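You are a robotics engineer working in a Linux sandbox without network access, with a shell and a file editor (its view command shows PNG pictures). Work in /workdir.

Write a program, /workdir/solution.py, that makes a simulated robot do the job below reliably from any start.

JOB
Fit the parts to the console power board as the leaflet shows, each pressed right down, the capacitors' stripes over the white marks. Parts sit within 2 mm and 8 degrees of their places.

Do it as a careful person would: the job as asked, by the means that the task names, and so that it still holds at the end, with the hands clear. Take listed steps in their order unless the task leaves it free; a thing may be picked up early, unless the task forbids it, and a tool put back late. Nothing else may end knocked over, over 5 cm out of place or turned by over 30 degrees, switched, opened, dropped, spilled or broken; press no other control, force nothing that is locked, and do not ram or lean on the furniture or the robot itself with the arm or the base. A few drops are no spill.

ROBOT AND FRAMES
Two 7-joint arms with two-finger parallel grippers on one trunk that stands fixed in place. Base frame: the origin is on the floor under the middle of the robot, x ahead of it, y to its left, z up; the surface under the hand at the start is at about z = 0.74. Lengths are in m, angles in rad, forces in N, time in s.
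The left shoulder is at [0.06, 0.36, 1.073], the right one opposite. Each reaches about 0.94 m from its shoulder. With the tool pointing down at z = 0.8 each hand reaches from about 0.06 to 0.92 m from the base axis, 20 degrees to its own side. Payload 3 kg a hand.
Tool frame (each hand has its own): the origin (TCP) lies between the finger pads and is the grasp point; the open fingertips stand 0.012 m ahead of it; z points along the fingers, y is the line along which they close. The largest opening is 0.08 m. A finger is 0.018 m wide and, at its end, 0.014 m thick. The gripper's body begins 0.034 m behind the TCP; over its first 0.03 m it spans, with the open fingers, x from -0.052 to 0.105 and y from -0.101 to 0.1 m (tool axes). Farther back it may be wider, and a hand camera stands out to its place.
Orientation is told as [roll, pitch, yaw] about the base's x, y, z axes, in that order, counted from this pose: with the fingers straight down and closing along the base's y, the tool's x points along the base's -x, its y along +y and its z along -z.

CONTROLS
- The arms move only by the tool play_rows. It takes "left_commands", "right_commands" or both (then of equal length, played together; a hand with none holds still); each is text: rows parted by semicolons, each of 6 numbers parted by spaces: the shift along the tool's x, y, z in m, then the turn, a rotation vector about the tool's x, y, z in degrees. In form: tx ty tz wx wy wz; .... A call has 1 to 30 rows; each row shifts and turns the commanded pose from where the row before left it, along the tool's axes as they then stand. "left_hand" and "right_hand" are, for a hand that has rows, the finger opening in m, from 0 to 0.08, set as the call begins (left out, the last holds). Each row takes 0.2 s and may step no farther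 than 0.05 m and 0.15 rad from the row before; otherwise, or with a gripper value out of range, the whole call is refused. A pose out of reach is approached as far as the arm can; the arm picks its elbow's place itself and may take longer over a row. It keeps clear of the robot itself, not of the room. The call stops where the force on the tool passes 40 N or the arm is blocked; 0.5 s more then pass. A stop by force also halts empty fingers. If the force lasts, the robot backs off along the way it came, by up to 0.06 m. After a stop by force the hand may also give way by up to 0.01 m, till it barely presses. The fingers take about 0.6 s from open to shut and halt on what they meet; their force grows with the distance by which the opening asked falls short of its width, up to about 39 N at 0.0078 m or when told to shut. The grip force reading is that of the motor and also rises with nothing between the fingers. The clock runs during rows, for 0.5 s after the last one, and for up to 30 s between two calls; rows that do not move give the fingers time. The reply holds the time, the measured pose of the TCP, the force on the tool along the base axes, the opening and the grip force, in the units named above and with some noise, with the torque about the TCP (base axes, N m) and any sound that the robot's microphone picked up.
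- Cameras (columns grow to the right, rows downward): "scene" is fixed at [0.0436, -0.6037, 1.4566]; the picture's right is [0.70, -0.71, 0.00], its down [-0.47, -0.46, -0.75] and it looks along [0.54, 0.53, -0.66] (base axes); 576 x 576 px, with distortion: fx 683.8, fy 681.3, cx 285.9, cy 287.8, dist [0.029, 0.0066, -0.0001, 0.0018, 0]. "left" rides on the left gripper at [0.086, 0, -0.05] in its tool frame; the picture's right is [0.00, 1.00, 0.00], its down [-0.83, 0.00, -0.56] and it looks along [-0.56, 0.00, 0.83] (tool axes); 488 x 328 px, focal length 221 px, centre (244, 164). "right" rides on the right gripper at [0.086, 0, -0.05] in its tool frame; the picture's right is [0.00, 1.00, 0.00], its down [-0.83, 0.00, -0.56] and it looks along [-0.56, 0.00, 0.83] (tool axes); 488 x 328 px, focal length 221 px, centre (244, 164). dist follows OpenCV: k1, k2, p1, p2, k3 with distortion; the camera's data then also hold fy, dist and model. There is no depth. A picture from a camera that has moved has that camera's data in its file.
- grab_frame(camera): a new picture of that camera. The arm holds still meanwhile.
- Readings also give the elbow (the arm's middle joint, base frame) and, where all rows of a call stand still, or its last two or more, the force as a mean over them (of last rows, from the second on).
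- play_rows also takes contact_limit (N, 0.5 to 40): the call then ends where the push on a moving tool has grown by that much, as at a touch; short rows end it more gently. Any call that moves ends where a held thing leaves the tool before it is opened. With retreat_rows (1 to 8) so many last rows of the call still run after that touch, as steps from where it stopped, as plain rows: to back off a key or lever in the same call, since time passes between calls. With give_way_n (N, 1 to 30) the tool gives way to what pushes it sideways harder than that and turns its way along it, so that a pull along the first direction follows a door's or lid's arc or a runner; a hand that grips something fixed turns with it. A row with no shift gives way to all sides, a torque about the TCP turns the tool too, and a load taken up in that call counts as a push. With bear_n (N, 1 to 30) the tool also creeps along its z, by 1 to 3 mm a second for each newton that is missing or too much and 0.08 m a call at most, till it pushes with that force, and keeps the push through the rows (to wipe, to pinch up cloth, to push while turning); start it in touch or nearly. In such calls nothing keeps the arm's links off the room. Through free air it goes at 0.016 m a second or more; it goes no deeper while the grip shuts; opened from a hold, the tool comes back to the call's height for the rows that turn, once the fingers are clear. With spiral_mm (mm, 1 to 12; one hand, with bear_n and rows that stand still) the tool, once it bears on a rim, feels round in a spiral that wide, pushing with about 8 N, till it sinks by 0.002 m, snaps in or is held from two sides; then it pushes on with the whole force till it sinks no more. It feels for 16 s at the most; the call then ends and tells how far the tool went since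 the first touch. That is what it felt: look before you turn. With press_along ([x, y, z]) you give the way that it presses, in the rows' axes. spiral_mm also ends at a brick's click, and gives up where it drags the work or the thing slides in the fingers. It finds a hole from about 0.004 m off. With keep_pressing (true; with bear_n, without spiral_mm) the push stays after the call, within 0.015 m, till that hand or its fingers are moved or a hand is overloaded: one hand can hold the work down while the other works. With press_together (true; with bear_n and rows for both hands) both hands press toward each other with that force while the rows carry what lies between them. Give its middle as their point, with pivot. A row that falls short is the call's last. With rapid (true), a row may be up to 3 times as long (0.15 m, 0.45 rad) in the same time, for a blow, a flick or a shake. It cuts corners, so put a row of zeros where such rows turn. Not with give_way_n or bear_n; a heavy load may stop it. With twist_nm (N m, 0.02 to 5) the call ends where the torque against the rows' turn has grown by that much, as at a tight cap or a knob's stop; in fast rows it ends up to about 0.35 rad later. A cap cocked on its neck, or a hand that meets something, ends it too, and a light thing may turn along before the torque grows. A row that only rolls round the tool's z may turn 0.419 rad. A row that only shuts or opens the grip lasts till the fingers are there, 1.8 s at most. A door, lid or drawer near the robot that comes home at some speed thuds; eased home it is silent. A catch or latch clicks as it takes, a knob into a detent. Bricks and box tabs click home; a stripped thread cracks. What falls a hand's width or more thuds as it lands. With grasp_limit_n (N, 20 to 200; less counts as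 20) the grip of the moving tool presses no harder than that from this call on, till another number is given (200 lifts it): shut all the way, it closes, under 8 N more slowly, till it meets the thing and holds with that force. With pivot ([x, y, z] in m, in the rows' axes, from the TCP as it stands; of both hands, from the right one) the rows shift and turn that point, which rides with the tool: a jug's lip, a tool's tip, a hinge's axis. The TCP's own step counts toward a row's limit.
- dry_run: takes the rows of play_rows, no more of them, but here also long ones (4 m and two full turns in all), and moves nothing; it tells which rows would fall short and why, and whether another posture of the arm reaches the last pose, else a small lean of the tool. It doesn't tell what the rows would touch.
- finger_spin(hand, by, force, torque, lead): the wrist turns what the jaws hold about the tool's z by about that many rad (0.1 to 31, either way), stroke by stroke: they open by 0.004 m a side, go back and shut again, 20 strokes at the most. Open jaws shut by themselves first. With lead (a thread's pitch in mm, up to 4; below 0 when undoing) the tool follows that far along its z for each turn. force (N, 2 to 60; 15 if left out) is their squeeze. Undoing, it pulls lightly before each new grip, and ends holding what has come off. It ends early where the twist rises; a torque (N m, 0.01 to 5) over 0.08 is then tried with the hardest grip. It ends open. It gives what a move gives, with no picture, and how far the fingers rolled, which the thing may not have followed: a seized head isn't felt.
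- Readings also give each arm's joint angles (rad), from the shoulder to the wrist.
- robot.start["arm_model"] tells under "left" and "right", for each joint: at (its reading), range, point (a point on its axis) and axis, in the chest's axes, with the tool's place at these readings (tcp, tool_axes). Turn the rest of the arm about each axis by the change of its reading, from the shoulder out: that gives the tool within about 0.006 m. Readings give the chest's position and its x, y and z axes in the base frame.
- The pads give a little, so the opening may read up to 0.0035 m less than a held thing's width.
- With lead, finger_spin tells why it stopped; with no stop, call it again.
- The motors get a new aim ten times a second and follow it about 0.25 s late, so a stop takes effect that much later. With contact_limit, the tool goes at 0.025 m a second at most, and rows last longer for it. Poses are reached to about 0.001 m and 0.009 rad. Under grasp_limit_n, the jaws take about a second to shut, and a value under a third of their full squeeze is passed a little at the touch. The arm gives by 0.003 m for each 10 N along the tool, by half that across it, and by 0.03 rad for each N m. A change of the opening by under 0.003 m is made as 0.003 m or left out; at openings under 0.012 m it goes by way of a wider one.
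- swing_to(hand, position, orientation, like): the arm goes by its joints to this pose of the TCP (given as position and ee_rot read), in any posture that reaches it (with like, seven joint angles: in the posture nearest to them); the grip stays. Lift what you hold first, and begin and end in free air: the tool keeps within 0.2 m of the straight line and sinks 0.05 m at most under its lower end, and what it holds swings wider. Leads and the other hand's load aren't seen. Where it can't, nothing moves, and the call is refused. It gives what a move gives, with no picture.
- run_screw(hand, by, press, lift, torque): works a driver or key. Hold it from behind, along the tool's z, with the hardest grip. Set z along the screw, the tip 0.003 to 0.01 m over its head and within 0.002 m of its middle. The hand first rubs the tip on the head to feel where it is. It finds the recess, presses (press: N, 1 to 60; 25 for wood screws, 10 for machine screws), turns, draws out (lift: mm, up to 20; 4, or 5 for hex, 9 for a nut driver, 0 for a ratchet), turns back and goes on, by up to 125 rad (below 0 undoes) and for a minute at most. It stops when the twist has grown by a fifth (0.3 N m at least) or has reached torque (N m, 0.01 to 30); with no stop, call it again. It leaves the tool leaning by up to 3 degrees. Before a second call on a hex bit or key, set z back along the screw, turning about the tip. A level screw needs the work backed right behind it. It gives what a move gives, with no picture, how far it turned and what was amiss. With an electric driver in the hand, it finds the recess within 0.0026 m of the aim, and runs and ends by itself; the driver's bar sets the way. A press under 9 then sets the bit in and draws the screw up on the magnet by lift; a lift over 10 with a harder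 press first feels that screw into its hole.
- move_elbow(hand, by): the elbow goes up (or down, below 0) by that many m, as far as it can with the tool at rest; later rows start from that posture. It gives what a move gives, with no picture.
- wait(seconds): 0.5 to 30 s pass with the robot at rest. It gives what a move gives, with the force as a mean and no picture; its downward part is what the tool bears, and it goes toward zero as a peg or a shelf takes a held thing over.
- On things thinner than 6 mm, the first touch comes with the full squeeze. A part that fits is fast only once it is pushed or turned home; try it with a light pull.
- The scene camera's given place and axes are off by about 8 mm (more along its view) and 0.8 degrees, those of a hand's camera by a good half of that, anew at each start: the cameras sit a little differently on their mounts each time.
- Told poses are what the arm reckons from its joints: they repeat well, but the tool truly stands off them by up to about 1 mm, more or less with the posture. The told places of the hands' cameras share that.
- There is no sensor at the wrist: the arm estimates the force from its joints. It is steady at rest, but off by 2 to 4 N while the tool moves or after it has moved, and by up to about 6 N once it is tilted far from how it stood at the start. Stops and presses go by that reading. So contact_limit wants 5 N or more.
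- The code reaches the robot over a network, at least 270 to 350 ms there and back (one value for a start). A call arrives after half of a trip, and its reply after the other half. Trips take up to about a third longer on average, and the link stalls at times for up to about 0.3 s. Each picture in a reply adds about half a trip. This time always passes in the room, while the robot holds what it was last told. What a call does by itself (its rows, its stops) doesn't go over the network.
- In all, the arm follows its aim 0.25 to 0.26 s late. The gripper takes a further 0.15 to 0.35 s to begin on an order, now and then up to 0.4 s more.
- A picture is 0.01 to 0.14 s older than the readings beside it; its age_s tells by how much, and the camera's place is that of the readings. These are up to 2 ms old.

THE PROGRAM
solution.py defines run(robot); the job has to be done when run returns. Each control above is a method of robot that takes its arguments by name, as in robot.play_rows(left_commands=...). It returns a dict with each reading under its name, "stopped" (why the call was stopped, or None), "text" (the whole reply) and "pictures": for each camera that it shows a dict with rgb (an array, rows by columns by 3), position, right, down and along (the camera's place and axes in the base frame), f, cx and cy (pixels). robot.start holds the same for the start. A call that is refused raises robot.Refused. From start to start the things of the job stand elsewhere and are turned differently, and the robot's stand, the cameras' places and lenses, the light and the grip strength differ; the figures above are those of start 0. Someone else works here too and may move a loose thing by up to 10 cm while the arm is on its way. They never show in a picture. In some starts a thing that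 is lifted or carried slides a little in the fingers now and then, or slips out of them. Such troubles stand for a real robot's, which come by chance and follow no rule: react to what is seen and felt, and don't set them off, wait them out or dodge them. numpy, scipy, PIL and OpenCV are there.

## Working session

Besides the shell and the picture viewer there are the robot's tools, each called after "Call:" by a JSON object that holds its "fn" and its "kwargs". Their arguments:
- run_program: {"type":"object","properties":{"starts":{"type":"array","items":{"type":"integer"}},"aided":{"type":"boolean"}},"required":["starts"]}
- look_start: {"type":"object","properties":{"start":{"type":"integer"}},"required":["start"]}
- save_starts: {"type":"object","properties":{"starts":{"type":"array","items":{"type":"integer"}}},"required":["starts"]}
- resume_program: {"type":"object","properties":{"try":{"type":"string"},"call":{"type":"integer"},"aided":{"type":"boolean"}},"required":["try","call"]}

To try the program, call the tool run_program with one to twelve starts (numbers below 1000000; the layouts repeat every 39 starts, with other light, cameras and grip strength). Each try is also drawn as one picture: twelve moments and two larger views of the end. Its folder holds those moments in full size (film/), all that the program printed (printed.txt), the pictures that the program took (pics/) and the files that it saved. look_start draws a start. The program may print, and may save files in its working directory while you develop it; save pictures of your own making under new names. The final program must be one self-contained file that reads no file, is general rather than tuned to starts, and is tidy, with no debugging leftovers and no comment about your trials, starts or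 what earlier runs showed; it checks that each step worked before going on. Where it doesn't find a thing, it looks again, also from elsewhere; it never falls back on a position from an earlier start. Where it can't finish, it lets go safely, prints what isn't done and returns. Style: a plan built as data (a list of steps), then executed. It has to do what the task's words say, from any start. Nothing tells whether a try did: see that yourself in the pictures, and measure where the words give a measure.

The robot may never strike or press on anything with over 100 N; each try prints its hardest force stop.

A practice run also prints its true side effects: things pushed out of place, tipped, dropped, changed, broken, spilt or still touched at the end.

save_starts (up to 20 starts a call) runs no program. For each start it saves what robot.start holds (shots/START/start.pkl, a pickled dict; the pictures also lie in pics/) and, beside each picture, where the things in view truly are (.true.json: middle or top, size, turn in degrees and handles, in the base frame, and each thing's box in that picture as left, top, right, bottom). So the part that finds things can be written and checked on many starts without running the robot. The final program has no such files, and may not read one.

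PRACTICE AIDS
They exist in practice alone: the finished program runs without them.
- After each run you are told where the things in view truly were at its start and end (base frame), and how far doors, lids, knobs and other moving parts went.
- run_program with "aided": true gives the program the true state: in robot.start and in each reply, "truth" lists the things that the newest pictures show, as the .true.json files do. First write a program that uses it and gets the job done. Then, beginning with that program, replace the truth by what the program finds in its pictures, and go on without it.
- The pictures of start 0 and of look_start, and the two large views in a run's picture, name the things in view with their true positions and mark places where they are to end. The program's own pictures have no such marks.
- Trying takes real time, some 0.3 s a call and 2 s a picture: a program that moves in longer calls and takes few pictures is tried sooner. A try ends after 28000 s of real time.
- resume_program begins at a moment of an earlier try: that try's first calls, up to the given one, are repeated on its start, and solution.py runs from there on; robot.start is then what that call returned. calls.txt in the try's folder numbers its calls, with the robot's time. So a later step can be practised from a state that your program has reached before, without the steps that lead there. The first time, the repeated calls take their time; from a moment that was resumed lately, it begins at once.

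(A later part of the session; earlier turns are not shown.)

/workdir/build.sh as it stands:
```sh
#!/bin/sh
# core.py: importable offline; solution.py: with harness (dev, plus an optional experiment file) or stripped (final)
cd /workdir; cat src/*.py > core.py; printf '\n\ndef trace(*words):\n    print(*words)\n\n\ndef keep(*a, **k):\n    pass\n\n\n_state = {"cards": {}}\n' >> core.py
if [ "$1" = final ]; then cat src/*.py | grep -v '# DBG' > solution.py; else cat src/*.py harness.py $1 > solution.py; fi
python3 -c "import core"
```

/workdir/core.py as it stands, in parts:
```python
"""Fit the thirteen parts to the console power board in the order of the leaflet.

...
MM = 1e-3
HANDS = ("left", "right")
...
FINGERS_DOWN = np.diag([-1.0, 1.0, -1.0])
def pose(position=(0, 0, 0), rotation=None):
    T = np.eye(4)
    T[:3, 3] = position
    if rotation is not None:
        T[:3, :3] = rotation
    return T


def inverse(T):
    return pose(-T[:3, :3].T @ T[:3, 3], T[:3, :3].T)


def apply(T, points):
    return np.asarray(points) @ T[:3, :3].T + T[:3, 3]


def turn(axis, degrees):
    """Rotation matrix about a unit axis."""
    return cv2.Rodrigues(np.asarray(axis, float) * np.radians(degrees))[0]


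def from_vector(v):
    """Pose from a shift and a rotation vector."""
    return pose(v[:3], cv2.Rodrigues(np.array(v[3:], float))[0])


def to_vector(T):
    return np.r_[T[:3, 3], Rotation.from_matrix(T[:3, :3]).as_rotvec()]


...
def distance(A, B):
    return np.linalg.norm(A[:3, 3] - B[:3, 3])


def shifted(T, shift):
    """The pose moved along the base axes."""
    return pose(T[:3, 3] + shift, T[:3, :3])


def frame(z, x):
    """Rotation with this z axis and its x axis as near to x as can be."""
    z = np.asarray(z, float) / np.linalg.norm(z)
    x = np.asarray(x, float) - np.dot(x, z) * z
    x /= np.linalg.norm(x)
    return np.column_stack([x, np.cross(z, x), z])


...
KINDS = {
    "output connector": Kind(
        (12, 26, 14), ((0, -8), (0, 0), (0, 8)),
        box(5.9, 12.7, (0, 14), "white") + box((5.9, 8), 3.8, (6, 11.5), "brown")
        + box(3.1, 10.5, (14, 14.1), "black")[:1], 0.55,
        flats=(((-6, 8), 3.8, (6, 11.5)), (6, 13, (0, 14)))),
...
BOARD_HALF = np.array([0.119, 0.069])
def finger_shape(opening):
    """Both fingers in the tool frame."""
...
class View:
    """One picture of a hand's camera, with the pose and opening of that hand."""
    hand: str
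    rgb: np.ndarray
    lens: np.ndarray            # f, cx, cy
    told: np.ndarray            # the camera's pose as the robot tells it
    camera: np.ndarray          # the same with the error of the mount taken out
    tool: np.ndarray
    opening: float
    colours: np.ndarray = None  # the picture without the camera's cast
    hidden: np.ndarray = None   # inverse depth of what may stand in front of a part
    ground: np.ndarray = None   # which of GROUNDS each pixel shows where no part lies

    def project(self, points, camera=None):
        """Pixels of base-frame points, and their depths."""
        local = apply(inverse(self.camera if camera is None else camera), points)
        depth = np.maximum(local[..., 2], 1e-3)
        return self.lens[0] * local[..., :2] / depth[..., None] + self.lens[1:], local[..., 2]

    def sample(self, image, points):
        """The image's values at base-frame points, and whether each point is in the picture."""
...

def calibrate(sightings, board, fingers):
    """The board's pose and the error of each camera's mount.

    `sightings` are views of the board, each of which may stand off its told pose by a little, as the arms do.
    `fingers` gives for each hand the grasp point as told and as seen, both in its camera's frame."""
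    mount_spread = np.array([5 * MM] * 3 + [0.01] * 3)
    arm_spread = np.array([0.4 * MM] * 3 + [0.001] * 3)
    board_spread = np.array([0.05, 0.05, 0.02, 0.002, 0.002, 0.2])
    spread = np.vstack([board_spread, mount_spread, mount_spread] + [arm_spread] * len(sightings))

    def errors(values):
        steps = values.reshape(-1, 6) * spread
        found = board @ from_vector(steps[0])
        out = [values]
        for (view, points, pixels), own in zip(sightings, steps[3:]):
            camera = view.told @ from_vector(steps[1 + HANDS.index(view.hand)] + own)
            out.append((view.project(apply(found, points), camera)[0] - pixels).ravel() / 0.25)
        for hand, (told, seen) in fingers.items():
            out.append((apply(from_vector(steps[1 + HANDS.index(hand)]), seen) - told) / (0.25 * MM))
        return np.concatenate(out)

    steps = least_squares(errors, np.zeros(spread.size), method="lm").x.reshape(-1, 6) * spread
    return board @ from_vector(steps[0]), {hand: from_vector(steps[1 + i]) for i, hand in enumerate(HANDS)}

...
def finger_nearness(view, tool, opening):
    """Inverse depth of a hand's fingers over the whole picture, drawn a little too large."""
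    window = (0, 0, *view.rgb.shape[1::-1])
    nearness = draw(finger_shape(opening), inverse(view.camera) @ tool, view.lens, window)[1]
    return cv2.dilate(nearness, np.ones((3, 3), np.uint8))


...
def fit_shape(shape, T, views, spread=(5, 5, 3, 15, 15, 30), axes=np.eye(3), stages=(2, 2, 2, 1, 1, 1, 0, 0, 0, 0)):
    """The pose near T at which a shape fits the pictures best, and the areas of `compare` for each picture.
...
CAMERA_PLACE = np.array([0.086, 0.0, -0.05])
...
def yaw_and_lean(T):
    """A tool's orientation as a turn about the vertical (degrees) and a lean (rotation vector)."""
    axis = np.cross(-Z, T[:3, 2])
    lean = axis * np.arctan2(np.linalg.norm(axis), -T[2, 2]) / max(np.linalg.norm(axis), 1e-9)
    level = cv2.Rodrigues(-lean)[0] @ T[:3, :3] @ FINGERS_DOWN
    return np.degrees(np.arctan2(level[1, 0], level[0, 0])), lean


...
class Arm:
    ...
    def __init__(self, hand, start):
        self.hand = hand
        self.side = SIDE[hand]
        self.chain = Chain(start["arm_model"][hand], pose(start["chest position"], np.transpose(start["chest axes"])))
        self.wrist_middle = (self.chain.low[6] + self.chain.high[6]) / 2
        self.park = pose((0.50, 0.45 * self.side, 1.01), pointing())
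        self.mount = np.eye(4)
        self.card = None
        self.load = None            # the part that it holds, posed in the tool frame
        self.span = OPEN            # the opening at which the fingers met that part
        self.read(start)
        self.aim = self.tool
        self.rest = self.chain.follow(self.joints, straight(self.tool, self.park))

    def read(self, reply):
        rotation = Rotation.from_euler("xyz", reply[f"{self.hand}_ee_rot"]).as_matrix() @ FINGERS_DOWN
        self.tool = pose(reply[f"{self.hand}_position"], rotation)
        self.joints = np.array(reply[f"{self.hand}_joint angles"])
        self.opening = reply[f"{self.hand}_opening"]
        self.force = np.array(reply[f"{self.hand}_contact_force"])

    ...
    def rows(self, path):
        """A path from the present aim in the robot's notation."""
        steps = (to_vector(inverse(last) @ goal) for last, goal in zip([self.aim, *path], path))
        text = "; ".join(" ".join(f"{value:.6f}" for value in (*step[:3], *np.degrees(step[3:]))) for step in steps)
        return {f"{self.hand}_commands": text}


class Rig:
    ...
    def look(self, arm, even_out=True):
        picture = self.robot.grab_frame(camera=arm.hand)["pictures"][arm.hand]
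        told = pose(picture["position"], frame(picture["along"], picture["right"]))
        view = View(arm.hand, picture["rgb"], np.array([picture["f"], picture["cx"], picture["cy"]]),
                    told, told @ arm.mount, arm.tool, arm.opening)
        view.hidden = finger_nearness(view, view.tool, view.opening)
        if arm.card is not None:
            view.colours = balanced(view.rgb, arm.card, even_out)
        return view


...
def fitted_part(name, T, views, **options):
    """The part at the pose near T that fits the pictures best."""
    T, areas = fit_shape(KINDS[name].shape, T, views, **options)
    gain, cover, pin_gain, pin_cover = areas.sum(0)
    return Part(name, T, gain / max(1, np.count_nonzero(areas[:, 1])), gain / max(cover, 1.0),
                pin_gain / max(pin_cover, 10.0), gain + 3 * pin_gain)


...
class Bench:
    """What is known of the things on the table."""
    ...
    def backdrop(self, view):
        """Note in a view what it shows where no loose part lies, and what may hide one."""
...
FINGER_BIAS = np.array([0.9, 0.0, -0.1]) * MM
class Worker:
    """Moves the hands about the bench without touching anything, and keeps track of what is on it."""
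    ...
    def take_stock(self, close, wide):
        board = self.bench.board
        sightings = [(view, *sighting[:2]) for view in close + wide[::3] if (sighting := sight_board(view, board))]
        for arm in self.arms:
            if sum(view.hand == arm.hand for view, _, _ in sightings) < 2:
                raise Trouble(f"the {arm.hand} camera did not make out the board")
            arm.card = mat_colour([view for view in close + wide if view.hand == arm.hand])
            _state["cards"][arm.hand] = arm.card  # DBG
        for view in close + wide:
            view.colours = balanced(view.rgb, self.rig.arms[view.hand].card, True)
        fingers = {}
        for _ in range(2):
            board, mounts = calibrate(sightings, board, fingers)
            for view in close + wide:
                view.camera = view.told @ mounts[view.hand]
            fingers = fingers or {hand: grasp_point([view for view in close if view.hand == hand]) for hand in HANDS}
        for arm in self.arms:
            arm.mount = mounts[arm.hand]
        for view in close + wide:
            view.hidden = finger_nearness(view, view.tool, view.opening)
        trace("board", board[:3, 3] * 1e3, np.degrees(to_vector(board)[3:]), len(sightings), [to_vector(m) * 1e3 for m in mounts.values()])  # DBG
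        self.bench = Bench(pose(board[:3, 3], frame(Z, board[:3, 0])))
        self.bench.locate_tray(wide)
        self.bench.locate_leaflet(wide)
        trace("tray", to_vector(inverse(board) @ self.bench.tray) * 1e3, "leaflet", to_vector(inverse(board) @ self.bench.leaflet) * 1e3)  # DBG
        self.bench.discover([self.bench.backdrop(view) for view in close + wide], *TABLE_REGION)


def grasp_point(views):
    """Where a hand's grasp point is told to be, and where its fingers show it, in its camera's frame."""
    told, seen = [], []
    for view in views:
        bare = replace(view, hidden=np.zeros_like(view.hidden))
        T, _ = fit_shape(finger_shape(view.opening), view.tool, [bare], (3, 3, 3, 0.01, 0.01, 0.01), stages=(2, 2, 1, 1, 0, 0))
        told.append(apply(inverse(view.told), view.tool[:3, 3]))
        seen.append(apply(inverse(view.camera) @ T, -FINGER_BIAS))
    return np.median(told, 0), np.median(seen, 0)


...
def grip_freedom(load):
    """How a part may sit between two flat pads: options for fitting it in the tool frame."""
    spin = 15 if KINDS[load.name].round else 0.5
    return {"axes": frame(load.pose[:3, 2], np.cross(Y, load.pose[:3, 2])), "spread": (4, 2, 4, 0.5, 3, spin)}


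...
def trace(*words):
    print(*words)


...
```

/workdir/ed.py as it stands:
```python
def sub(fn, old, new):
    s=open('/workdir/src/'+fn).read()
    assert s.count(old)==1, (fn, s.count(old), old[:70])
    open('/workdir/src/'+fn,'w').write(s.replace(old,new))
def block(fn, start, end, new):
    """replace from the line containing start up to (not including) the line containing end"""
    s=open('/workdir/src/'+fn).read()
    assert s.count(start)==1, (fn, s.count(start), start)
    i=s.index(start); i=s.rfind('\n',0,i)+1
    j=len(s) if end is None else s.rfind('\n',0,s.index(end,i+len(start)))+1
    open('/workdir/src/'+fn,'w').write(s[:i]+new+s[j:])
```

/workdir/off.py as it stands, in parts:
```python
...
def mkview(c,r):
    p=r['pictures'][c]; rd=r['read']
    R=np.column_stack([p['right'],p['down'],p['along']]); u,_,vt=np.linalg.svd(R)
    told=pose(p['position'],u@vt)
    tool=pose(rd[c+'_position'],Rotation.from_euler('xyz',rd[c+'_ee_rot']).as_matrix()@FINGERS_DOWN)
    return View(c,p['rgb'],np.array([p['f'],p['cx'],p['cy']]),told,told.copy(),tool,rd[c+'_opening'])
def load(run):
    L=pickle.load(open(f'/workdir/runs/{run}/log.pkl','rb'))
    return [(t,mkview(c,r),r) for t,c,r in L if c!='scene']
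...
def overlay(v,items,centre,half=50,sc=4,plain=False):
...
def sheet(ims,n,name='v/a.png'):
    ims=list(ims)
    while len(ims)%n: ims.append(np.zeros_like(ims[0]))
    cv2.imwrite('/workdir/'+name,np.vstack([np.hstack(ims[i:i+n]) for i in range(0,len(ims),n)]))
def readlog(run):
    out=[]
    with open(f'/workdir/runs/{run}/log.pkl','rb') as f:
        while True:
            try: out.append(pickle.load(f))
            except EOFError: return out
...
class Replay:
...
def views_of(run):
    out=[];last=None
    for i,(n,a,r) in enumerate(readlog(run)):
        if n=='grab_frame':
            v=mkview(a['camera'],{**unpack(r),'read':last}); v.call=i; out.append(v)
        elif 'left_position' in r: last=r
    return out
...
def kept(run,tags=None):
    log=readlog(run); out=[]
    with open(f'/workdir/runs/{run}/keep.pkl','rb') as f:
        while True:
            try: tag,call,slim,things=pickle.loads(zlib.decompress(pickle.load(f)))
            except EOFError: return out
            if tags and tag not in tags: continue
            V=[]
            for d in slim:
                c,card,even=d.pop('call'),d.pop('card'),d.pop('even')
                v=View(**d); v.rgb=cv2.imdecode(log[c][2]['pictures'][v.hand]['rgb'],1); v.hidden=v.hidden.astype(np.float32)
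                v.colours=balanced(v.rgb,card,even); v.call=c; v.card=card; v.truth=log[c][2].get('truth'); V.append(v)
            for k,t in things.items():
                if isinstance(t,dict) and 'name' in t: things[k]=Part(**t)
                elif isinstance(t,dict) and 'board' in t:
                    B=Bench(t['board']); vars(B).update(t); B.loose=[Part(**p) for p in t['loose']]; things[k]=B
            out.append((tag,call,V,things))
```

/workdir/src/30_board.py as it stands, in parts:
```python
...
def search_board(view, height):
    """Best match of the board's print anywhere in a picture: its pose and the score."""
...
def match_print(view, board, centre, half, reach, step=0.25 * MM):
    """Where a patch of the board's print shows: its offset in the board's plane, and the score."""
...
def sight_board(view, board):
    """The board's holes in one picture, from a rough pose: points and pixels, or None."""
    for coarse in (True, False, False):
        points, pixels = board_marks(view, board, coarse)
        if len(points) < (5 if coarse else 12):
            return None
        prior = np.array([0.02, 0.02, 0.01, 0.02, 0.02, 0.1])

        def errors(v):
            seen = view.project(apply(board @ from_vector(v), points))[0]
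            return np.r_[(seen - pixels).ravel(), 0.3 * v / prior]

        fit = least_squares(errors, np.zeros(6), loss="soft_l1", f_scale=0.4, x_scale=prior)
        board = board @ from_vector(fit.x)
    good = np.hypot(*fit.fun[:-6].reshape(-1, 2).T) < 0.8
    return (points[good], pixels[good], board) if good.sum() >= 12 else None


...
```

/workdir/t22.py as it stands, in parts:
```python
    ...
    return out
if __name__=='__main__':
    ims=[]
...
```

View /workdir/v/a.png

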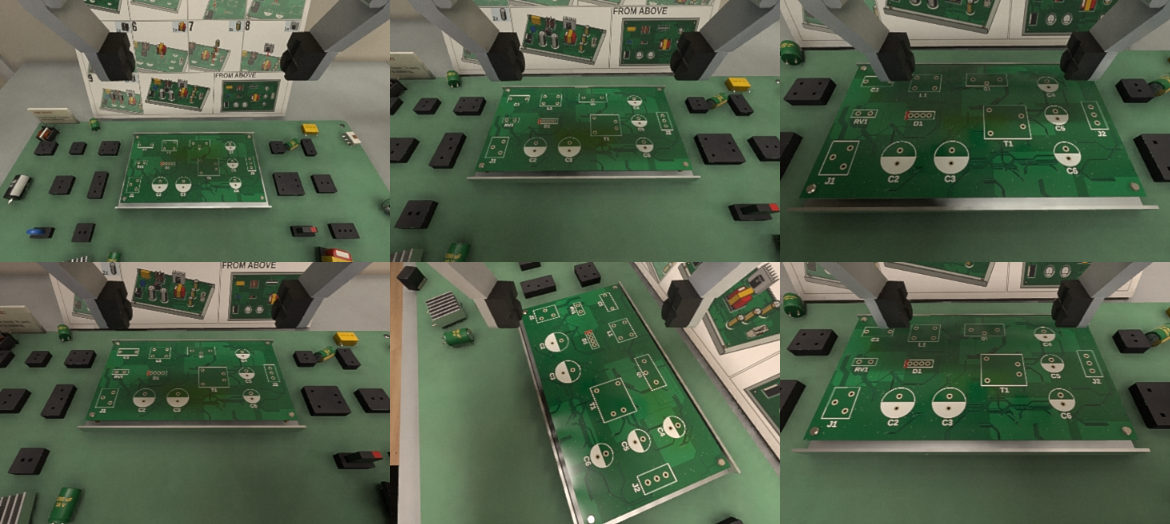

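```bash
cd /workdir && python3 - <<'E'
from ed import *
sub('30_board.py','''    for coarse in (True, False, False):
''','''    offset, _ = match_print(view, board, np.zeros(2), BOARD_HALF - 10 * MM, 30 * MM, 1 * MM)
    board = board @ pose((*offset, 0))
    for coarse in (True, False, False):
''')
E
./build.sh; cat > t33.py <<'E'
# calibration on the logs: sightings, board vs truth, finger fits in later views
from off import *
cv2.setNumThreads(1)
class Done(BaseException): pass
def calib_run(run):
    V=views_of(run)[:21]; log=readlog(run)
    tb=[x for n,a,r in log[:80] for x in r.get('truth',[]) if x['name']=='console power board']
    W=Worker(Replay(run,False))
    for v in V: v.hidden=finger_nearness(v,v.tool,v.opening)
    board,sc=search_board(V[0],0.765); s=sight_board(V[0],board); W.bench=Bench(pose((*s[2][:2,3],0.765),frame(Z,s[2][:3,0])))
    close=V[1:6]+V[11:16]; wide=V[6:11]+V[16:21]
    out=[]
    def tr(*a):
        if a[0]=='board': out.append(a); raise Done()
    core.trace=tr
    try: W.take_stock(close,wide)
    except Done: pass
    return W,out[0],tb,V
if __name__=='__main__':
  for run in sys.argv[1:]:
    W,o,tb,V=calib_run(run)
    print(run,'n',o[3],'err',(o[1]-np.r_[np.array(tb[0]['centre'][:2])*1e3,766]).round(1) if tb else o[1],[m.round(1) for m in o[4]])
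    for t,call,VV,th in kept(run,['slide'])[:0]: pass
    for hand in HANDS:
        d=[]
        for v in [v for v in V if v.hand==hand][:10]:
            v.camera=v.told@W.rig.arms[hand].mount
            if v.colours is None: continue
            bare=replace(v,hidden=np.zeros_like(v.hidden))
            T,_=fit_shape(finger_shape(v.opening),v.tool,[bare],(3,3,3,.01,.01,.01),stages=(2,2,1,1,0,0))
            d.append((inverse(v.tool)@T)[:3,3]*1e3)
        print('   ',hand,np.median(d,0).round(1),np.std(d,0).round(1))
E
python3 t33.py 014_start2 014_start3 014_start5 014_start9; grep -h "\] board \[" runs/014_start[239]/trace.txt | cut -c1-220
```

```text
014_start2 n 13 err [ 0.1  0.5 -0.2] [array([ 0.6, -3.4, -1.3,  2.8, -1.6,  2.8]), array([ 1. ,  3.2, -4.3, -4.9,  0.8,  7. ])]
    left [ 1.   0.2 -0.2] [0.5 0.4 0.3]
    right [0.9 0.3 0.1] [0.2 0.3 0.2]
014_start3 n 13 err [-0.8  0.1  0.2] [array([-0.1,  0.1,  6.1,  0.5, -5.6, -4.4]), array([ 1.6, -1.5, -5. ,  0.9, -1. , -1.7])]
    left [ 0.8  0.6 -0.2] [0.5 0.6 0.4]
    right [ 1.1 -0.5 -0.1] [0.2 0.3 0.2]
014_start5 n 13 err [ 0.  -0.5  0.4] [array([ 8.1,  5.5,  5.6, -4.9, -3.4,  6.7]), array([ 3.7, -3.8,  1.5,  4.8,  3.3,  4. ])]
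[69 81s cpu6] board [565.06 -89.49 765.73] [  0.02   0.05 -90.  ] 12 [array([ 0.56, -3.4 , -1.27,  2.76, -1.48,  2.94]), array([ 0.99,  3.19, -4.37, -5.11,  0.96,  7.11])]
[69 85s cpu6] board [514.2  -89.91 766.19] [ -0.06   0.06 -89.85] 13 [array([-0.09,  0.09,  6.1 ,  0.55, -5.66, -4.43]), array([ 1.63, -1.46, -4.96,  0.9 , -1.04, -1.72])]
[69 80s cpu6] board [465.19  10.15 765.88] [  0.08   0.03 -90.15] 13 [array([-0.4 , -6.96, -0.41, -8.47,  1.84, -0.38]), array([  4.77,  -4.33,   0.11, -12.67,   8.26,   0.02])]Traceback (most recent call last):
  File "/workdir/t33.py", line 23, in <module>
    for t,call,VV,th in kept(run,['slide'])[:0]: pass
                        ~~~~^^^^^^^^^^^^^^^
  File "/workdir/off.py", line 88, in kept
    with open(f'/workdir/runs/{run}/keep.pkl','rb') as f:
         ~~~~^^^^^^^^^^^^^^^^^^^^^^^^^^^^^^^^^^^^^^
FileNotFoundError: [Errno 2] No such file or directory: '/workdir/runs/014_start5/keep.pkl'
```

```bash
cd /workdir && cat > t34.py <<'E'
from off import *
ims=[]
for spec in sys.argv[1:]:
    run,*calls=spec.split(':')
    for t,call,V,th in kept(run,['slide']):
        if str(call) in calls:
            v=V[0]; b=th['before']
            im=overlay(v,[(finger_shape(v.opening),np.eye(4)),(KINDS[b.name].shape,b.pose)],np.array([0,0,0.005]),66,3); cv2.putText(im,str(call),(3,14),0,0.5,(0,255,255)); ims.append(im)
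            print(call,v.hand,v.opening,v.camera[:3,3]*1e3,v.lens)
sheet(ims,3)
E
python3 t34.py 014_start2:117:360:647:583 014_start3:910:651
```

```text
117 left 0.0131 [ 90.18   1.67 -49.8 ] [220.8 244.  164. ]
360 left 0.0052 [ 90.83   0.16 -49.79] [220.8 244.  164. ]
583 right 0.0337 [ 86.26   1.08 -56.81] [220.8 244.  164. ]
647 left 0.0148 [ 90.54  -0.35 -49.71] [220.8 244.  164. ]
651 right 0.0334 [ 89.98   1.84 -54.53] [220.8 244.  164. ]
910 left 0.0148 [ 83.58   0.14 -45.75] [220.8 244.  164. ]
```

View /workdir/v/a.png

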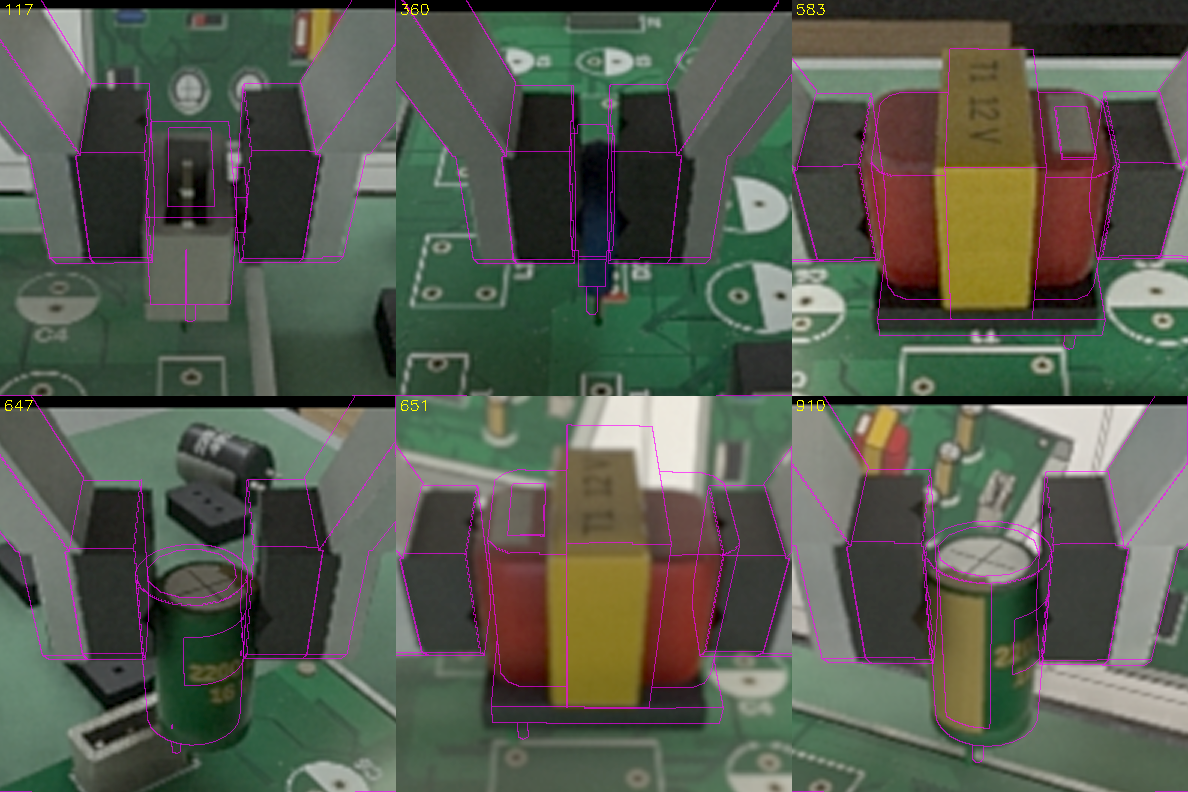

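```bash
cd /workdir && python3 - <<'E'
from off import *
log=readlog('014_start2')
print([k for k in log[7][2]], [k for k in log[7][2]['pictures']['left']], log[7][2]['text'][:300])
def tool(r,h): return pose(r[h+'_position'],Rotation.from_euler('xyz',r[h+'_ee_rot']).as_matrix()@FINGERS_DOWN)
def cam(p): return pose(p['position'],frame(p['along'],p['right']))
s=log[0][2]; eye={h:inverse(tool(s,h))@cam(s['pictures'][h]) for h in HANDS}
print(eye['left'][:3].round(5).tolist(),eye['right'][:3,3]*1e3)
D=[];last=s;nxt=[]
for i,(n,a,r) in enumerate(log):
    if n=='grab_frame':
        h=a['camera']; T=cam(r['pictures'][h])@inverse(eye[h]); d=to_vector(inverse(tool(last,h))@T)*[1e3,1e3,1e3,57,57,57]; D.append(d)
    elif 'left_position' in r: last=r
D=np.array(D); print('grab vs last reading: rms',np.sqrt((D**2).mean(0)),'max',np.abs(D).max(0))
# idle arm drift after its move
out=[]
rs=[(a,r) for n,a,r in log if 'left_position' in r]
for j in range(1,len(rs)-3):
    for h in HANDS:
        if h+'_commands' in rs[j][0] and all(h+'_commands' not in rs[j+k][0] and 'hand' not in rs[j+k][0] for k in (1,2)):
            out.append([distance(tool(rs[j][1],h),tool(rs[j+1][1],h))*1e3,distance(tool(rs[j+1][1],h),tool(rs[j+2][1],h))*1e3])
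print(np.mean(out,0),np.max(out,0))
E
```

```text
['stopped', 'text', 'taken', 'truth', 'pictures'] ['position', 'right', 'down', 'along', 'f', 'cx', 'cy', 'age_s', 'rgb'] taken
[[0.00028, -0.82695, -0.56227, 0.0867], [1.0, 0.00014, 0.0003, 0.0009], [-0.00017, -0.56227, 0.82695, -0.0509]] [ 86.    0.1 -51.4]
grab vs last reading: rms [0.63 0.8  0.36 0.05 0.06 0.08] max [1.63 2.13 1.01 0.14 0.18 0.6 ]
[0.37 0.2 ] [1.02 0.95]
```

```bash
cd /workdir && python3 - <<'E'
from off import *
def tool(r,h): return pose(r[h+'_position'],Rotation.from_euler('xyz',r[h+'_ee_rot']).as_matrix()@FINGERS_DOWN)
def cam(p): return pose(p['position'],frame(p['along'],p['right']))
for run in ('014_start2','014_start3'):
  log=readlog(run)
  for hand in HANDS:
    last=log[0][2]; rows=[]
    for i,(n,a,r) in enumerate(log):
        if n=='grab_frame' and a['camera']==hand:
            T=tool(last,hand); c=cam(r['pictures'][hand]); d=(c[:3,3]-apply(T,CAMERA_PLACE))*1e3
            moved=hand+'_commands' in la
            nxt=next((x for x in log[i+1:] if 'left_position' in x[2]),None)
            still=nxt is not None and hand+'_commands' not in nxt[1] and 'hand' not in nxt[1]
            d2=(c[:3,3]-apply(tool(nxt[2],hand),CAMERA_PLACE))*1e3 if still else np.full(3,np.nan)
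            rows.append((i,moved,d,T[:3,:3].T@d,d2,T))
        elif 'left_position' in r: last,la=r,a
    B=np.array([r[2] for r in rows]); L=np.array([r[3] for r in rows]); N=np.array([r[4] for r in rows]); ok=~np.isnan(N[:,0])
    print(run,hand,len(rows),'base mean',B.mean(0),'sd',B.std(0),'tool mean',L.mean(0),'sd',L.std(0),'| next reading: n',ok.sum(),N[ok].mean(0),N[ok].std(0),'diff sd',(N-B)[ok].std(0))
for r in rows[:14]: print(r[0],r[1],r[2],r[5][:3,3],round(yaw_and_lean(r[5])[0]))
E
```

```text
014_start2 left 106 base mean [-0.45  1.17  0.66] sd [0.23 0.28 0.19] tool mean [ 0.56  0.1  -0.85] sd [0.55 0.83 0.37] | next reading: n 8 [-0.42  1.26  0.59] [0.1  0.45 0.21] diff sd [0.09 0.38 0.1 ]
014_start2 right 144 base mean [ 0.08 -0.32  1.35] sd [0.23 0.28 0.19] tool mean [ 0.5   0.11 -1.24] sd [0.39 0.27 0.25] | next reading: n 41 [ 0.12 -0.32  1.36] [0.16 0.21 0.12] diff sd [0.18 0.31 0.13]
014_start3 left 119 base mean [-0.81  0.01  0.6 ] sd [0.25 0.27 0.2 ] tool mean [ 0.41 -0.03 -0.51] sd [0.64 0.54 0.24] | next reading: n 13 [-0.83 -0.01  0.58] [0.15 0.23 0.14] diff sd [0.14 0.27 0.1 ]
014_start3 right 153 base mean [ 0.06 -0.11  1.18] sd [0.23 0.28 0.17] tool mean [ 0.34  0.09 -1.09] sd [0.34 0.27 0.25] | next reading: n 30 [ 0.08 -0.19  1.13] [0.23 0.17 0.13] diff sd [0.11 0.14 0.1 ]
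42 True [0.1  0.34 1.1 ] [ 0.47 -0.09  0.89] 0
45 True [-0.47  0.28  1.22] [ 0.5  -0.08  0.86] 70
48 True [-0.1  -0.32  1.19] [ 0.51 -0.09  0.83] 0
51 True [-0.12  0.3   1.07] [ 0.51 -0.1   0.86] -70
54 True [ 0.18 -0.03  1.23] [ 0.53 -0.09  0.87] 0
57 True [0.75 0.01 1.14] [ 0.4  -0.09  0.92] 0
60 True [0.18 0.71 1.13] [ 0.4  -0.26  0.91] 0
63 True [0.18 0.21 1.33] [ 0.4  -0.43  0.91] 0
66 True [-0.25 -0.47  1.5 ] [ 0.57 -0.43  0.93] 0
69 True [0.09 0.03 1.05] [ 0.55 -0.26  0.93] 0
72 True [-0.3  -0.35  0.9 ] [ 0.53 -0.35  0.82] 55
75 True [0.08 0.09 1.27] [ 0.52 -0.36  0.82] 165
78 True [ 0.37 -0.32  1.07] [ 0.53 -0.37  0.81] 110
107 True [ 0.34 -0.28  1.01] [ 0.45 -0.18  0.87] -75
```

```bash
cd /workdir && cat > t35.py <<'E'
from off import *
cv2.setNumThreads(1)
for run in sys.argv[1:]:
    V=views_of(run)[:21]; log=readlog(run)
    tb=[x for n,a,r in log[:80] for x in r.get('truth',[]) if x['name']=='console power board'][0]['centre']
    B=pose((tb[0],tb[1],0.766),turn(Z,-90))
    for hand in HANDS:
        VV=[v for v in V if v.hand==hand]
        delta=np.median([v.told[:3,3]-apply(v.tool,CAMERA_PLACE) for v in VV],0)
        S=[(v,*s[:2]) for v in VV if (s:=sight_board(v,B))]
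        def err(x):
            return np.concatenate([(v.project(apply(B,p),shifted(v.told@from_vector(x[:6]*MM),x[6:]*MM))[0]-px).ravel() for v,p,px in S]+[x[6:]*0.05])
        f=least_squares(err,np.zeros(9)); f0=least_squares(lambda x:err(np.r_[x,0,0,0]),np.zeros(6))
        sd=np.sqrt(np.diag(np.linalg.inv(f.jac.T@f.jac)))*f.fun.std()
        print(run,hand[0],len(S),'delta',delta*1e3,'true-told',f.x[6:],'+-',sd[6:],'rms',f.fun.std().round(2),f0.fun.std().round(2))
E
python3 t35.py 014_start2 014_start3 014_start5 014_start9 $(ls runs | grep 013)
```

```text
014_start2 l 9 delta [-0.55  1.1   0.74] true-told [ 0.49 -1.35 -0.12] +- [0.01 0.01 0.07] rms 0.15 0.69
014_start2 r 8 delta [ 0.18 -0.14  1.34] true-told [-0.49 -0.13 -0.64] +- [0.01 0.01 0.07] rms 0.15 0.3
014_start3 l 9 delta [-0.85 -0.06  0.6 ] true-told [ 1.28  1.14 -0.19] +- [0.02 0.02 0.09] rms 0.2 0.87
014_start3 r 8 delta [0.09 0.12 1.17] true-told [ 0.34 -1.31 -0.3 ] +- [0.02 0.02 0.11] rms 0.21 0.68
014_start5 l 9 delta [-0.7  -0.55  0.55] true-told [0.58 0.73 0.23] +- [0.01 0.01 0.06] rms 0.14 0.45
014_start5 r 8 delta [-0.    0.13  1.26] true-told [-0.42  0.31 -1.44] +- [0.02 0.02 0.11] rms 0.22 0.36
014_start9 l 9 delta [0.25 1.1  0.69] true-told [-0.46 -1.29  0.01] +- [0.02 0.02 0.08] rms 0.19 0.66
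014_start9 r 8 delta [ 0.01 -0.18  1.48] true-told [-0.15  0.38 -0.81] +- [0.01 0.01 0.07] rms 0.14 0.26
013_start0 l 9 delta [0.89 0.4  0.7 ] true-told [-0.83  0.06 -1.07] +- [0.01 0.01 0.07] rms 0.15 0.44
013_start0 r 8 delta [-0.16 -0.24  1.49] true-told [-0.44  0.51 -1.1 ] +- [0.01 0.01 0.07] rms 0.15 0.37
013_start1 l 9 delta [0.88 0.39 0.6 ] true-told [-0.84 -0.79 -0.08] +- [0.02 0.02 0.09] rms 0.19 0.57
013_start1 r 8 delta [-0.33 -0.    1.23] true-told [ 0.14  0.13 -0.43] +- [0.01 0.01 0.07] rms 0.15 0.18
```

```bash
cd /workdir && python3 - <<'E'
from ed import *
sub('30_board.py','''    told: np.ndarray            # the camera's pose as the robot tells it
    camera: np.ndarray          # the same with the error of the mount taken out
''','''    camera: np.ndarray
''')
block('30_board.py','def calibrate(',None,'''def calibrate(sightings, board, eyes, fingers):
    """The board's pose, each camera's pose in its tool's frame, and how far each tool stands off its readings.

    `sightings` are views of the board, `eyes` the cameras' poses as told, and `fingers` gives for each hand
    the grasp point as its camera sees it."""
    eye_spread, arm_spread = [5 * MM] * 3 + [0.01] * 3, [0.7 * MM] * 3 + [0] * 3
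    spread = np.array([[0.05, 0.05, 0.02, 0.002, 0.002, 0.2], eye_spread, eye_spread, arm_spread, arm_spread]
                      + [[0.3 * MM] * 3 + [0.001] * 3] * len(sightings))

    def unpack(values):
        steps = values.reshape(-1, 6) * spread
        return (board @ from_vector(steps[0]), {hand: eyes[hand] @ from_vector(steps[1 + i]) for i, hand in enumerate(HANDS)},
                dict(zip(HANDS, steps[3:5, :3])), steps[5:])

    def errors(values):
        found, mounted, offsets, slacks = unpack(values)
        out = [values] + [apply(mounted[hand], point) / (0.25 * MM) for hand, point in fingers.items()]
        for (view, points, pixels), slack in zip(sightings, slacks):
            camera = shifted(view.tool, offsets[view.hand]) @ mounted[view.hand] @ from_vector(slack)
            out.append((view.project(apply(found, points), camera)[0] - pixels).ravel() / 0.25)
        return np.concatenate(out)

    return unpack(least_squares(errors, np.zeros(spread.size), method="lm").x)[:3]

''')
sub('65_arms.py','''        self.mount = np.eye(4)
''','''        self.offset = np.zeros(3)   # of the tool from where the readings put it
''')
sub('65_arms.py','''        self.aim = self.tool
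        self.rest''','''        self.aim = self.tool
        picture = start["pictures"][hand]
        self.eye = inverse(self.tool) @ pose(picture["position"], frame(picture["along"], picture["right"]))
        self.rest''')
sub('65_arms.py','pose(reply[f"{self.hand}_position"], rotation)','pose(reply[f"{self.hand}_position"] + self.offset, rotation)')
block('65_arms.py','        told = pose(picture["position"]','        view.hidden = finger_nearness','''        view = View(arm.hand, picture["rgb"], np.array([picture["f"], picture["cx"], picture["cy"]]),
                    arm.tool @ arm.eye, arm.tool, arm.opening)
''')
block('80_work.py','        fingers = {}','        trace("board"','''        fingers, told = {}, {arm.hand: arm.eye for arm in self.arms}
        for _ in range(2):
            board, eyes, offsets = calibrate(sightings, board, told, fingers)
            fingers = fingers or {hand: grasp_point([view for view in close if view.hand == hand], eyes[hand]) for hand in HANDS}
        for arm in self.arms:
            arm.eye, arm.offset = eyes[arm.hand], offsets[arm.hand]
            arm.tool = arm.aim = shifted(arm.tool, arm.offset)
        for view in close + wide:
            view.tool = shifted(view.tool, offsets[view.hand])
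            view.camera = view.tool @ eyes[view.hand]
            view.hidden = finger_nearness(view, view.tool, view.opening)
''')
sub('80_work.py','[to_vector(m) * 1e3 for m in mounts.values()]','[(to_vector(inverse(told[h]) @ eyes[h]) * 1e3, offsets[h] * 1e3) for h in HANDS]')
block('80_work.py','def grasp_point(',None,'''def grasp_point(views, eye):
    """Where a hand's fingers show its grasp point to be, in the frame of its camera."""
    seen = []
    for view in views:
        bare = replace(view, camera=eye, hidden=np.zeros_like(view.hidden))
        T, _ = fit_shape(finger_shape(view.opening), np.eye(4), [bare], (3, 3, 3, 0.01, 0.01, 0.01), stages=(2, 2, 1, 1, 0, 0))
        seen.append(apply(inverse(eye) @ T, -FINGER_BIAS))
    return np.median(seen, 0)
''')
s=open('off.py').read()
s=s.replace("told,told.copy(),tool,rd[c+'_opening'])","told,tool,rd[c+'_opening'])")
s=s.replace("c,card,even=d.pop('call'),d.pop('card'),d.pop('even')","c,card,even=d.pop('call'),d.pop('card'),d.pop('even'); d.pop('told',0)")
open('off.py','w').write(s)
E
./build.sh; cat > t33.py <<'E'
# calibration on the logs: sightings, board vs truth, finger fits in later views
from off import *
cv2.setNumThreads(1)
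class Done(BaseException): pass
def calib_run(run):
    V=views_of(run)[:21]; log=readlog(run)
    tb=[x for n,a,r in log[:80] for x in r.get('truth',[]) if x['name']=='console power board']
    W=Worker(Replay(run,False))
    for v in V: v.camera=v.tool@W.rig.arms[v.hand].eye; v.hidden=finger_nearness(v,v.tool,v.opening)
    board,sc=search_board(V[0],0.765); s=sight_board(V[0],board); W.bench=Bench(pose((*s[2][:2,3],0.765),frame(Z,s[2][:3,0])))
    close=V[1:6]+V[11:16]; wide=V[6:11]+V[16:21]
    out=[]
    def tr(*a):
        if a[0]=='board': out.append(a); raise Done()
    old=core.trace; core.trace=tr
    try: W.take_stock(close,wide)
    except Done: pass
    core.trace=old
    return W,out[0],tb,V
if __name__=='__main__':
  for run in sys.argv[1:]:
    W,o,tb,V=calib_run(run)
    print(run,'n',o[3],'err',(o[1]-np.r_[np.array(tb[0]['centre'][:2])*1e3,766]).round(1) if tb else o[1],o[2],[m[1].round(1) for m in o[4]],end=' ')
    pickle.dump({h:(a.eye,a.offset) for h,a in W.rig.arms.items()},open(f'runs/{run}/cal.pkl','wb'))
    for hand in HANDS:
        d=[]
        for v in [v for v in V if v.hand==hand][:10]:
            if v.colours is None: continue
            bare=replace(v,hidden=np.zeros_like(v.hidden))
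            T,_=fit_shape(finger_shape(v.opening),v.tool,[bare],(3,3,3,.01,.01,.01),stages=(2,2,1,1,0,0))
            d.append((inverse(v.tool)@T)[:3,3]*1e3)
        print(hand[0],np.median(d,0).round(1),np.std(d,0).round(1),end=' ')
    print()
E
python3 t33.py 014_start2 014_start3 014_start5 014_start9 013_start0 013_start1;  sed -i 's/^FINGER_BIAS = .*/FINGER_BIAS = np.array([0.0, 0.0, 0.0]) * MM/; s/ \/ (0.25 \* MM) for hand, point/ \/ (25 * MM) for hand, point/' core.py;  python3 t33.py 014_start2 014_start3 014_start5 014_start9 013_start0 013_start1 | cut -c1-200; ./build.sh
```

```text
014_start2 n 13 err [ 0.1  0.2 -0.2] [ -0.01   0.09 -89.93] [array([ 0.2, -0.2,  0.3]), array([-0.2,  0.2, -0.3])] l [ 1.  0. -0.] [0.1 0.1 0.1] r [ 0.7  0.1 -0.1] [0.1 0.1 0.1] 
014_start3 n 13 err [-0.1  0.2  0.1] [  0.05   0.01 -89.88] [array([0.1, 1. , 0. ]), array([-0.1, -1. , -0. ])] l [ 0.6  0.1 -0.1] [0.1 0.1 0.1] r [ 0.7  0.1 -0.1] [0.1 0.1 0.1] 
014_start5 n 13 err [ 0.4 -0.3  0.4] [  0.09  -0.05 -90.07] [array([ 0.2, -0.1,  0.1]), array([-0.2,  0.1, -0.1])] l [ 0.9  0.2 -0.1] [0.1 0.  0.1] r [ 0.9  0.  -0.1] [0.1 0.  0.1] 
014_start9 n 13 err [-0.2 -0.4 -0.2] [ -0.1    0.05 -90.14] [array([-0.1, -0.2, -0.4]), array([0.1, 0.2, 0.4])] l [ 0.8  0.  -0.1] [0.1 0.1 0.1] r [ 0.8  0.1 -0.2] [0.1 0.1 0.1] 
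013_start0 n 13 err [ 0.1 -0.1  0.2] [  0.02   0.07 -90.03] [array([0.3, 0. , 0.2]), array([-0.3, -0. , -0.2])] l [ 0.8  0.1 -0.1] [0.1 0.1 0.1] r [ 0.8  0.2 -0.1] [0.1 0.1 0.1] 
013_start1 n 13 err [-0.   0.2 -0.2] [  0.     0.05 -89.98] [array([ 0. , -0.1,  0.1]), array([-0. ,  0.1, -0.1])] l [ 0.9 -0.1 -0.1] [0.1 0.1 0.1] r [ 0.8  0.1 -0.2] [0.1 0.1 0.1] 
014_start2 n 13 err [0.1 0.2 0.2] [ -0.01   0.08 -89.92] [array([ 0.2, -0.1,  0.2]), array([-0.2,  0.1, -0.2])] l [ 1.1  0.1 -0.5] [0.1 0.1 0.1] r [ 0.6  0.2 -0.4] [0.1 0.1 0.1] 
014_start3 n 13 err [ 0.   0.2 -1. ] [  0.05   0.01 -89.89] [array([0.1, 1. , 0.2]), array([-0.1, -1. , -0.2])] l [0.2 0.2 1.2] [0.1 0.1 0.1] r [0.4 0.1 0.7] [0.1 0.1 0.1] 
014_start5 n 13 err [ 0.4 -0.3  0.3] [  0.09  -0.05 -90.07] [array([ 0.2, -0.1,  0. ]), array([-0.2,  0.1, -0. ])] l [ 0.8  0.3 -0. ] [0.1 0.  0.1] r [0.9 0.1 0. ] [0.1 0.1 0.1] 
014_start9 n 13 err [-0.2 -0.3 -0.6] [ -0.1    0.04 -90.13] [array([-0.1, -0.2, -0. ]), array([0.1, 0.2, 0. ])] l [0.7 0.  0.6] [0.1 0.1 0.1] r [ 0.7  0.1 -0.2] [0.1 0.1 0.1] 
013_start0 n 13 err [ 0.1 -0.1  0.3] [  0.01   0.07 -90.03] [array([0.3, 0.1, 0.1]), array([-0.3, -0.1, -0.1])] l [ 0.8  0.2 -0.3] [0.1 0.1 0.1] r [ 0.7  0.3 -0.1] [0.1 0.1 0.1] 
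013_start1 n 13 err [0.  0.2 0.2] [  0.     0.05 -89.96] [array([ 0. , -0.1,  0.1]), array([-0. ,  0.1, -0.1])] l [ 1.  -0.2 -0.6] [0.1 0.1 0.1] r [ 0.8  0.1 -0.7] [0.1 0.1 0.1] 
```

```bash
cd /workdir && python3 t33.py 014_start2 014_start3 014_start9 013_start0 013_start1 >/dev/null; cat > ds.py <<'E'
# kept views, recalibrated, with the truth
from off import *
import os
cv2.setNumThreads(1)
def told(r,h): return pose(r[h+'_position'],Rotation.from_euler('xyz',r[h+'_ee_rot']).as_matrix()@FINGERS_DOWN)
def centre_of(name): return np.array([0,0,(KINDS[name].size[2]-7)/2])*MM
def samples(run,tags,upto=10**9,names=None):
    log=readlog(run); old=os.path.exists(f'/workdir/runs/{run}/cal.pkl')
    cal=pickle.load(open(f'/workdir/runs/{run}/cal.pkl','rb')) if old else None
    for tag,call,V,th in kept(run,tags):
        p=th.get('before')
        if call>upto or (names and p and p.name not in names): continue
        holder={'measure':th.get('hand'),'slide':V[0].hand if V else None}.get(tag)
        for v in V:
            r=next(x[2] for x in log[v.call::-1] if 'left_position' in x[2])
            tools={h:shifted(told(r,h),cal[h][1]) for h in HANDS} if old else None
            v.holder=(tools[holder] if old else v.tool@inverse(v.camera)@np.eye(4)) if holder else None
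            if old:
                v.tool=tools[v.hand]; v.camera=v.tool@cal[v.hand][0]; v.hidden=finger_nearness(v,v.tool,v.opening)
                if holder:
                    v.hidden=np.maximum(v.hidden,finger_nearness(v,tools[holder],r[holder+'_opening'])); v.camera=inverse(tools[holder])@v.camera
                elif 'bench' in th: th['bench'].backdrop(v)
            elif holder: v.holder=th['tool']
        t=None
        if p and V:
            F=(V[-1].holder if holder else np.eye(4))
            c=[x for x in V[-1].truth or [] if x['name']==p.name]
            if c:
                t=dict(min(c,key=lambda x:np.linalg.norm(x['centre']-apply(F@p.pose,centre_of(p.name))))); t['local']=apply(inverse(F),t['centre']); t['frame']=F
                if np.linalg.norm(t['local']-apply(p.pose,centre_of(p.name)))>0.03: t=None
        yield tag,call,V,th,t
E
cat > t36.py <<'E'
# unwrap cans at known yaw (hover views): angle from the truth frame
from ds import *
rows=[]
for name in ('small capacitor','large capacitor'):
    k=KINDS[name]; R,H=k.size[0]/2,k.size[2]; acc=np.zeros((H*5+21,720,4))
    for run in ('014_start2','014_start3'):
        for tag,call,V,th,t in samples(run,['slide','seated'],names=[name]):
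            if not t or t['tilt']>4: continue
            v=V[0]; b=th['before']
            p=fitted_part(name,b.pose,V,**(grip_freedom(b) if tag=='slide' else dict(spread=(2,2,1,1,1,10))))
            W=t['frame']@p.pose; yaw=np.degrees(np.arctan2(W[1,0],W[0,0])); T=p.pose@pose(rotation=turn(Z,t['yaw']-yaw))
            a=np.radians(np.arange(720)/2-180); z=np.arange(H*5+10,-11,-1)/5
            P=apply(T,np.stack(np.broadcast_arrays(R*np.cos(a)[None],R*np.sin(a)[None],z[:,None]),-1)*MM)
            N=np.stack([np.cos(a),np.sin(a),0*a],-1)@T[:3,:3].T; d=v.camera[:3,3]-P; d/=np.linalg.norm(d,axis=-1,keepdims=True)
            w=np.clip((d*N).sum(-1)-0.3,0,1)**2*v.sample(v.hidden,P)[1]
            px=v.project(P)[0].astype(np.float32); im=cv2.remap(v.colours,px[...,0],px[...,1],cv2.INTER_CUBIC)
            acc+=np.dstack([im*w[...,None],w]); print(call,tag[:2],round(t['yaw']-yaw,1),end='; ')
    im=(255*np.clip(acc[...,:3]/(acc[...,3:]+1e-6)/1.2,0,1)**0.6).astype(np.uint8)[...,::-1]; im=cv2.resize(im,None,fx=2,fy=2)
    for d in range(-180,180,10): cv2.line(im,((d+180)*4,0),((d+180)*4,8+10*(d%90==0)),(0,255,255))
    for h in range(0,H+1,5): cv2.line(im,(0,(H-h)*10+20),(12,(H-h)*10+20),(0,255,255))
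    rows.append(im)
sheet([np.vstack(rows)],1)
E
python3 t36.py
```

```text
647 sl -8.0; 660 sl -2.8; 673 sl -1.2; 686 sl -0.1; 699 sl -0.2; 712 sl -2.5; 725 sl -5.5; 738 sl 2.2; 751 sl 3.9; 764 sl 1.8; 777 sl 0.9; 790 sl 2.4; 803 sl -0.9; 816 sl 1.3; 829 sl 2.5; 901 sl 1.8; 914 sl -2.6; 927 sl -3.0; 940 sl -0.5; 950 se 3.7; 910 sl -7.7; 930 sl -7.7; 951 sl -7.3; 978 sl -7.4; 999 sl -6.8; 1012 sl -7.6; 1025 sl -7.4; 1038 sl -7.8; 1051 sl -7.9; 1064 sl -7.1; 1077 sl -7.2; 1090 sl -7.3; 1103 sl -7.0; 1116 sl -6.8; 1129 sl -7.7; 1142 sl -7.5; 1150 se -1.5; 1193 sl -4.2; 1206 sl -3.6; 1219 sl -4.7; 1240 sl -3.9; 1253 sl -4.9; 1266 sl -4.3; 1286 sl -5.0; 1299 sl -4.9; 1312 sl -5.0; 1325 sl -4.3; 1300 sl 5.7; 1309 se 1.4; 1402 sl 5.6; 1410 se 6.9; 
```

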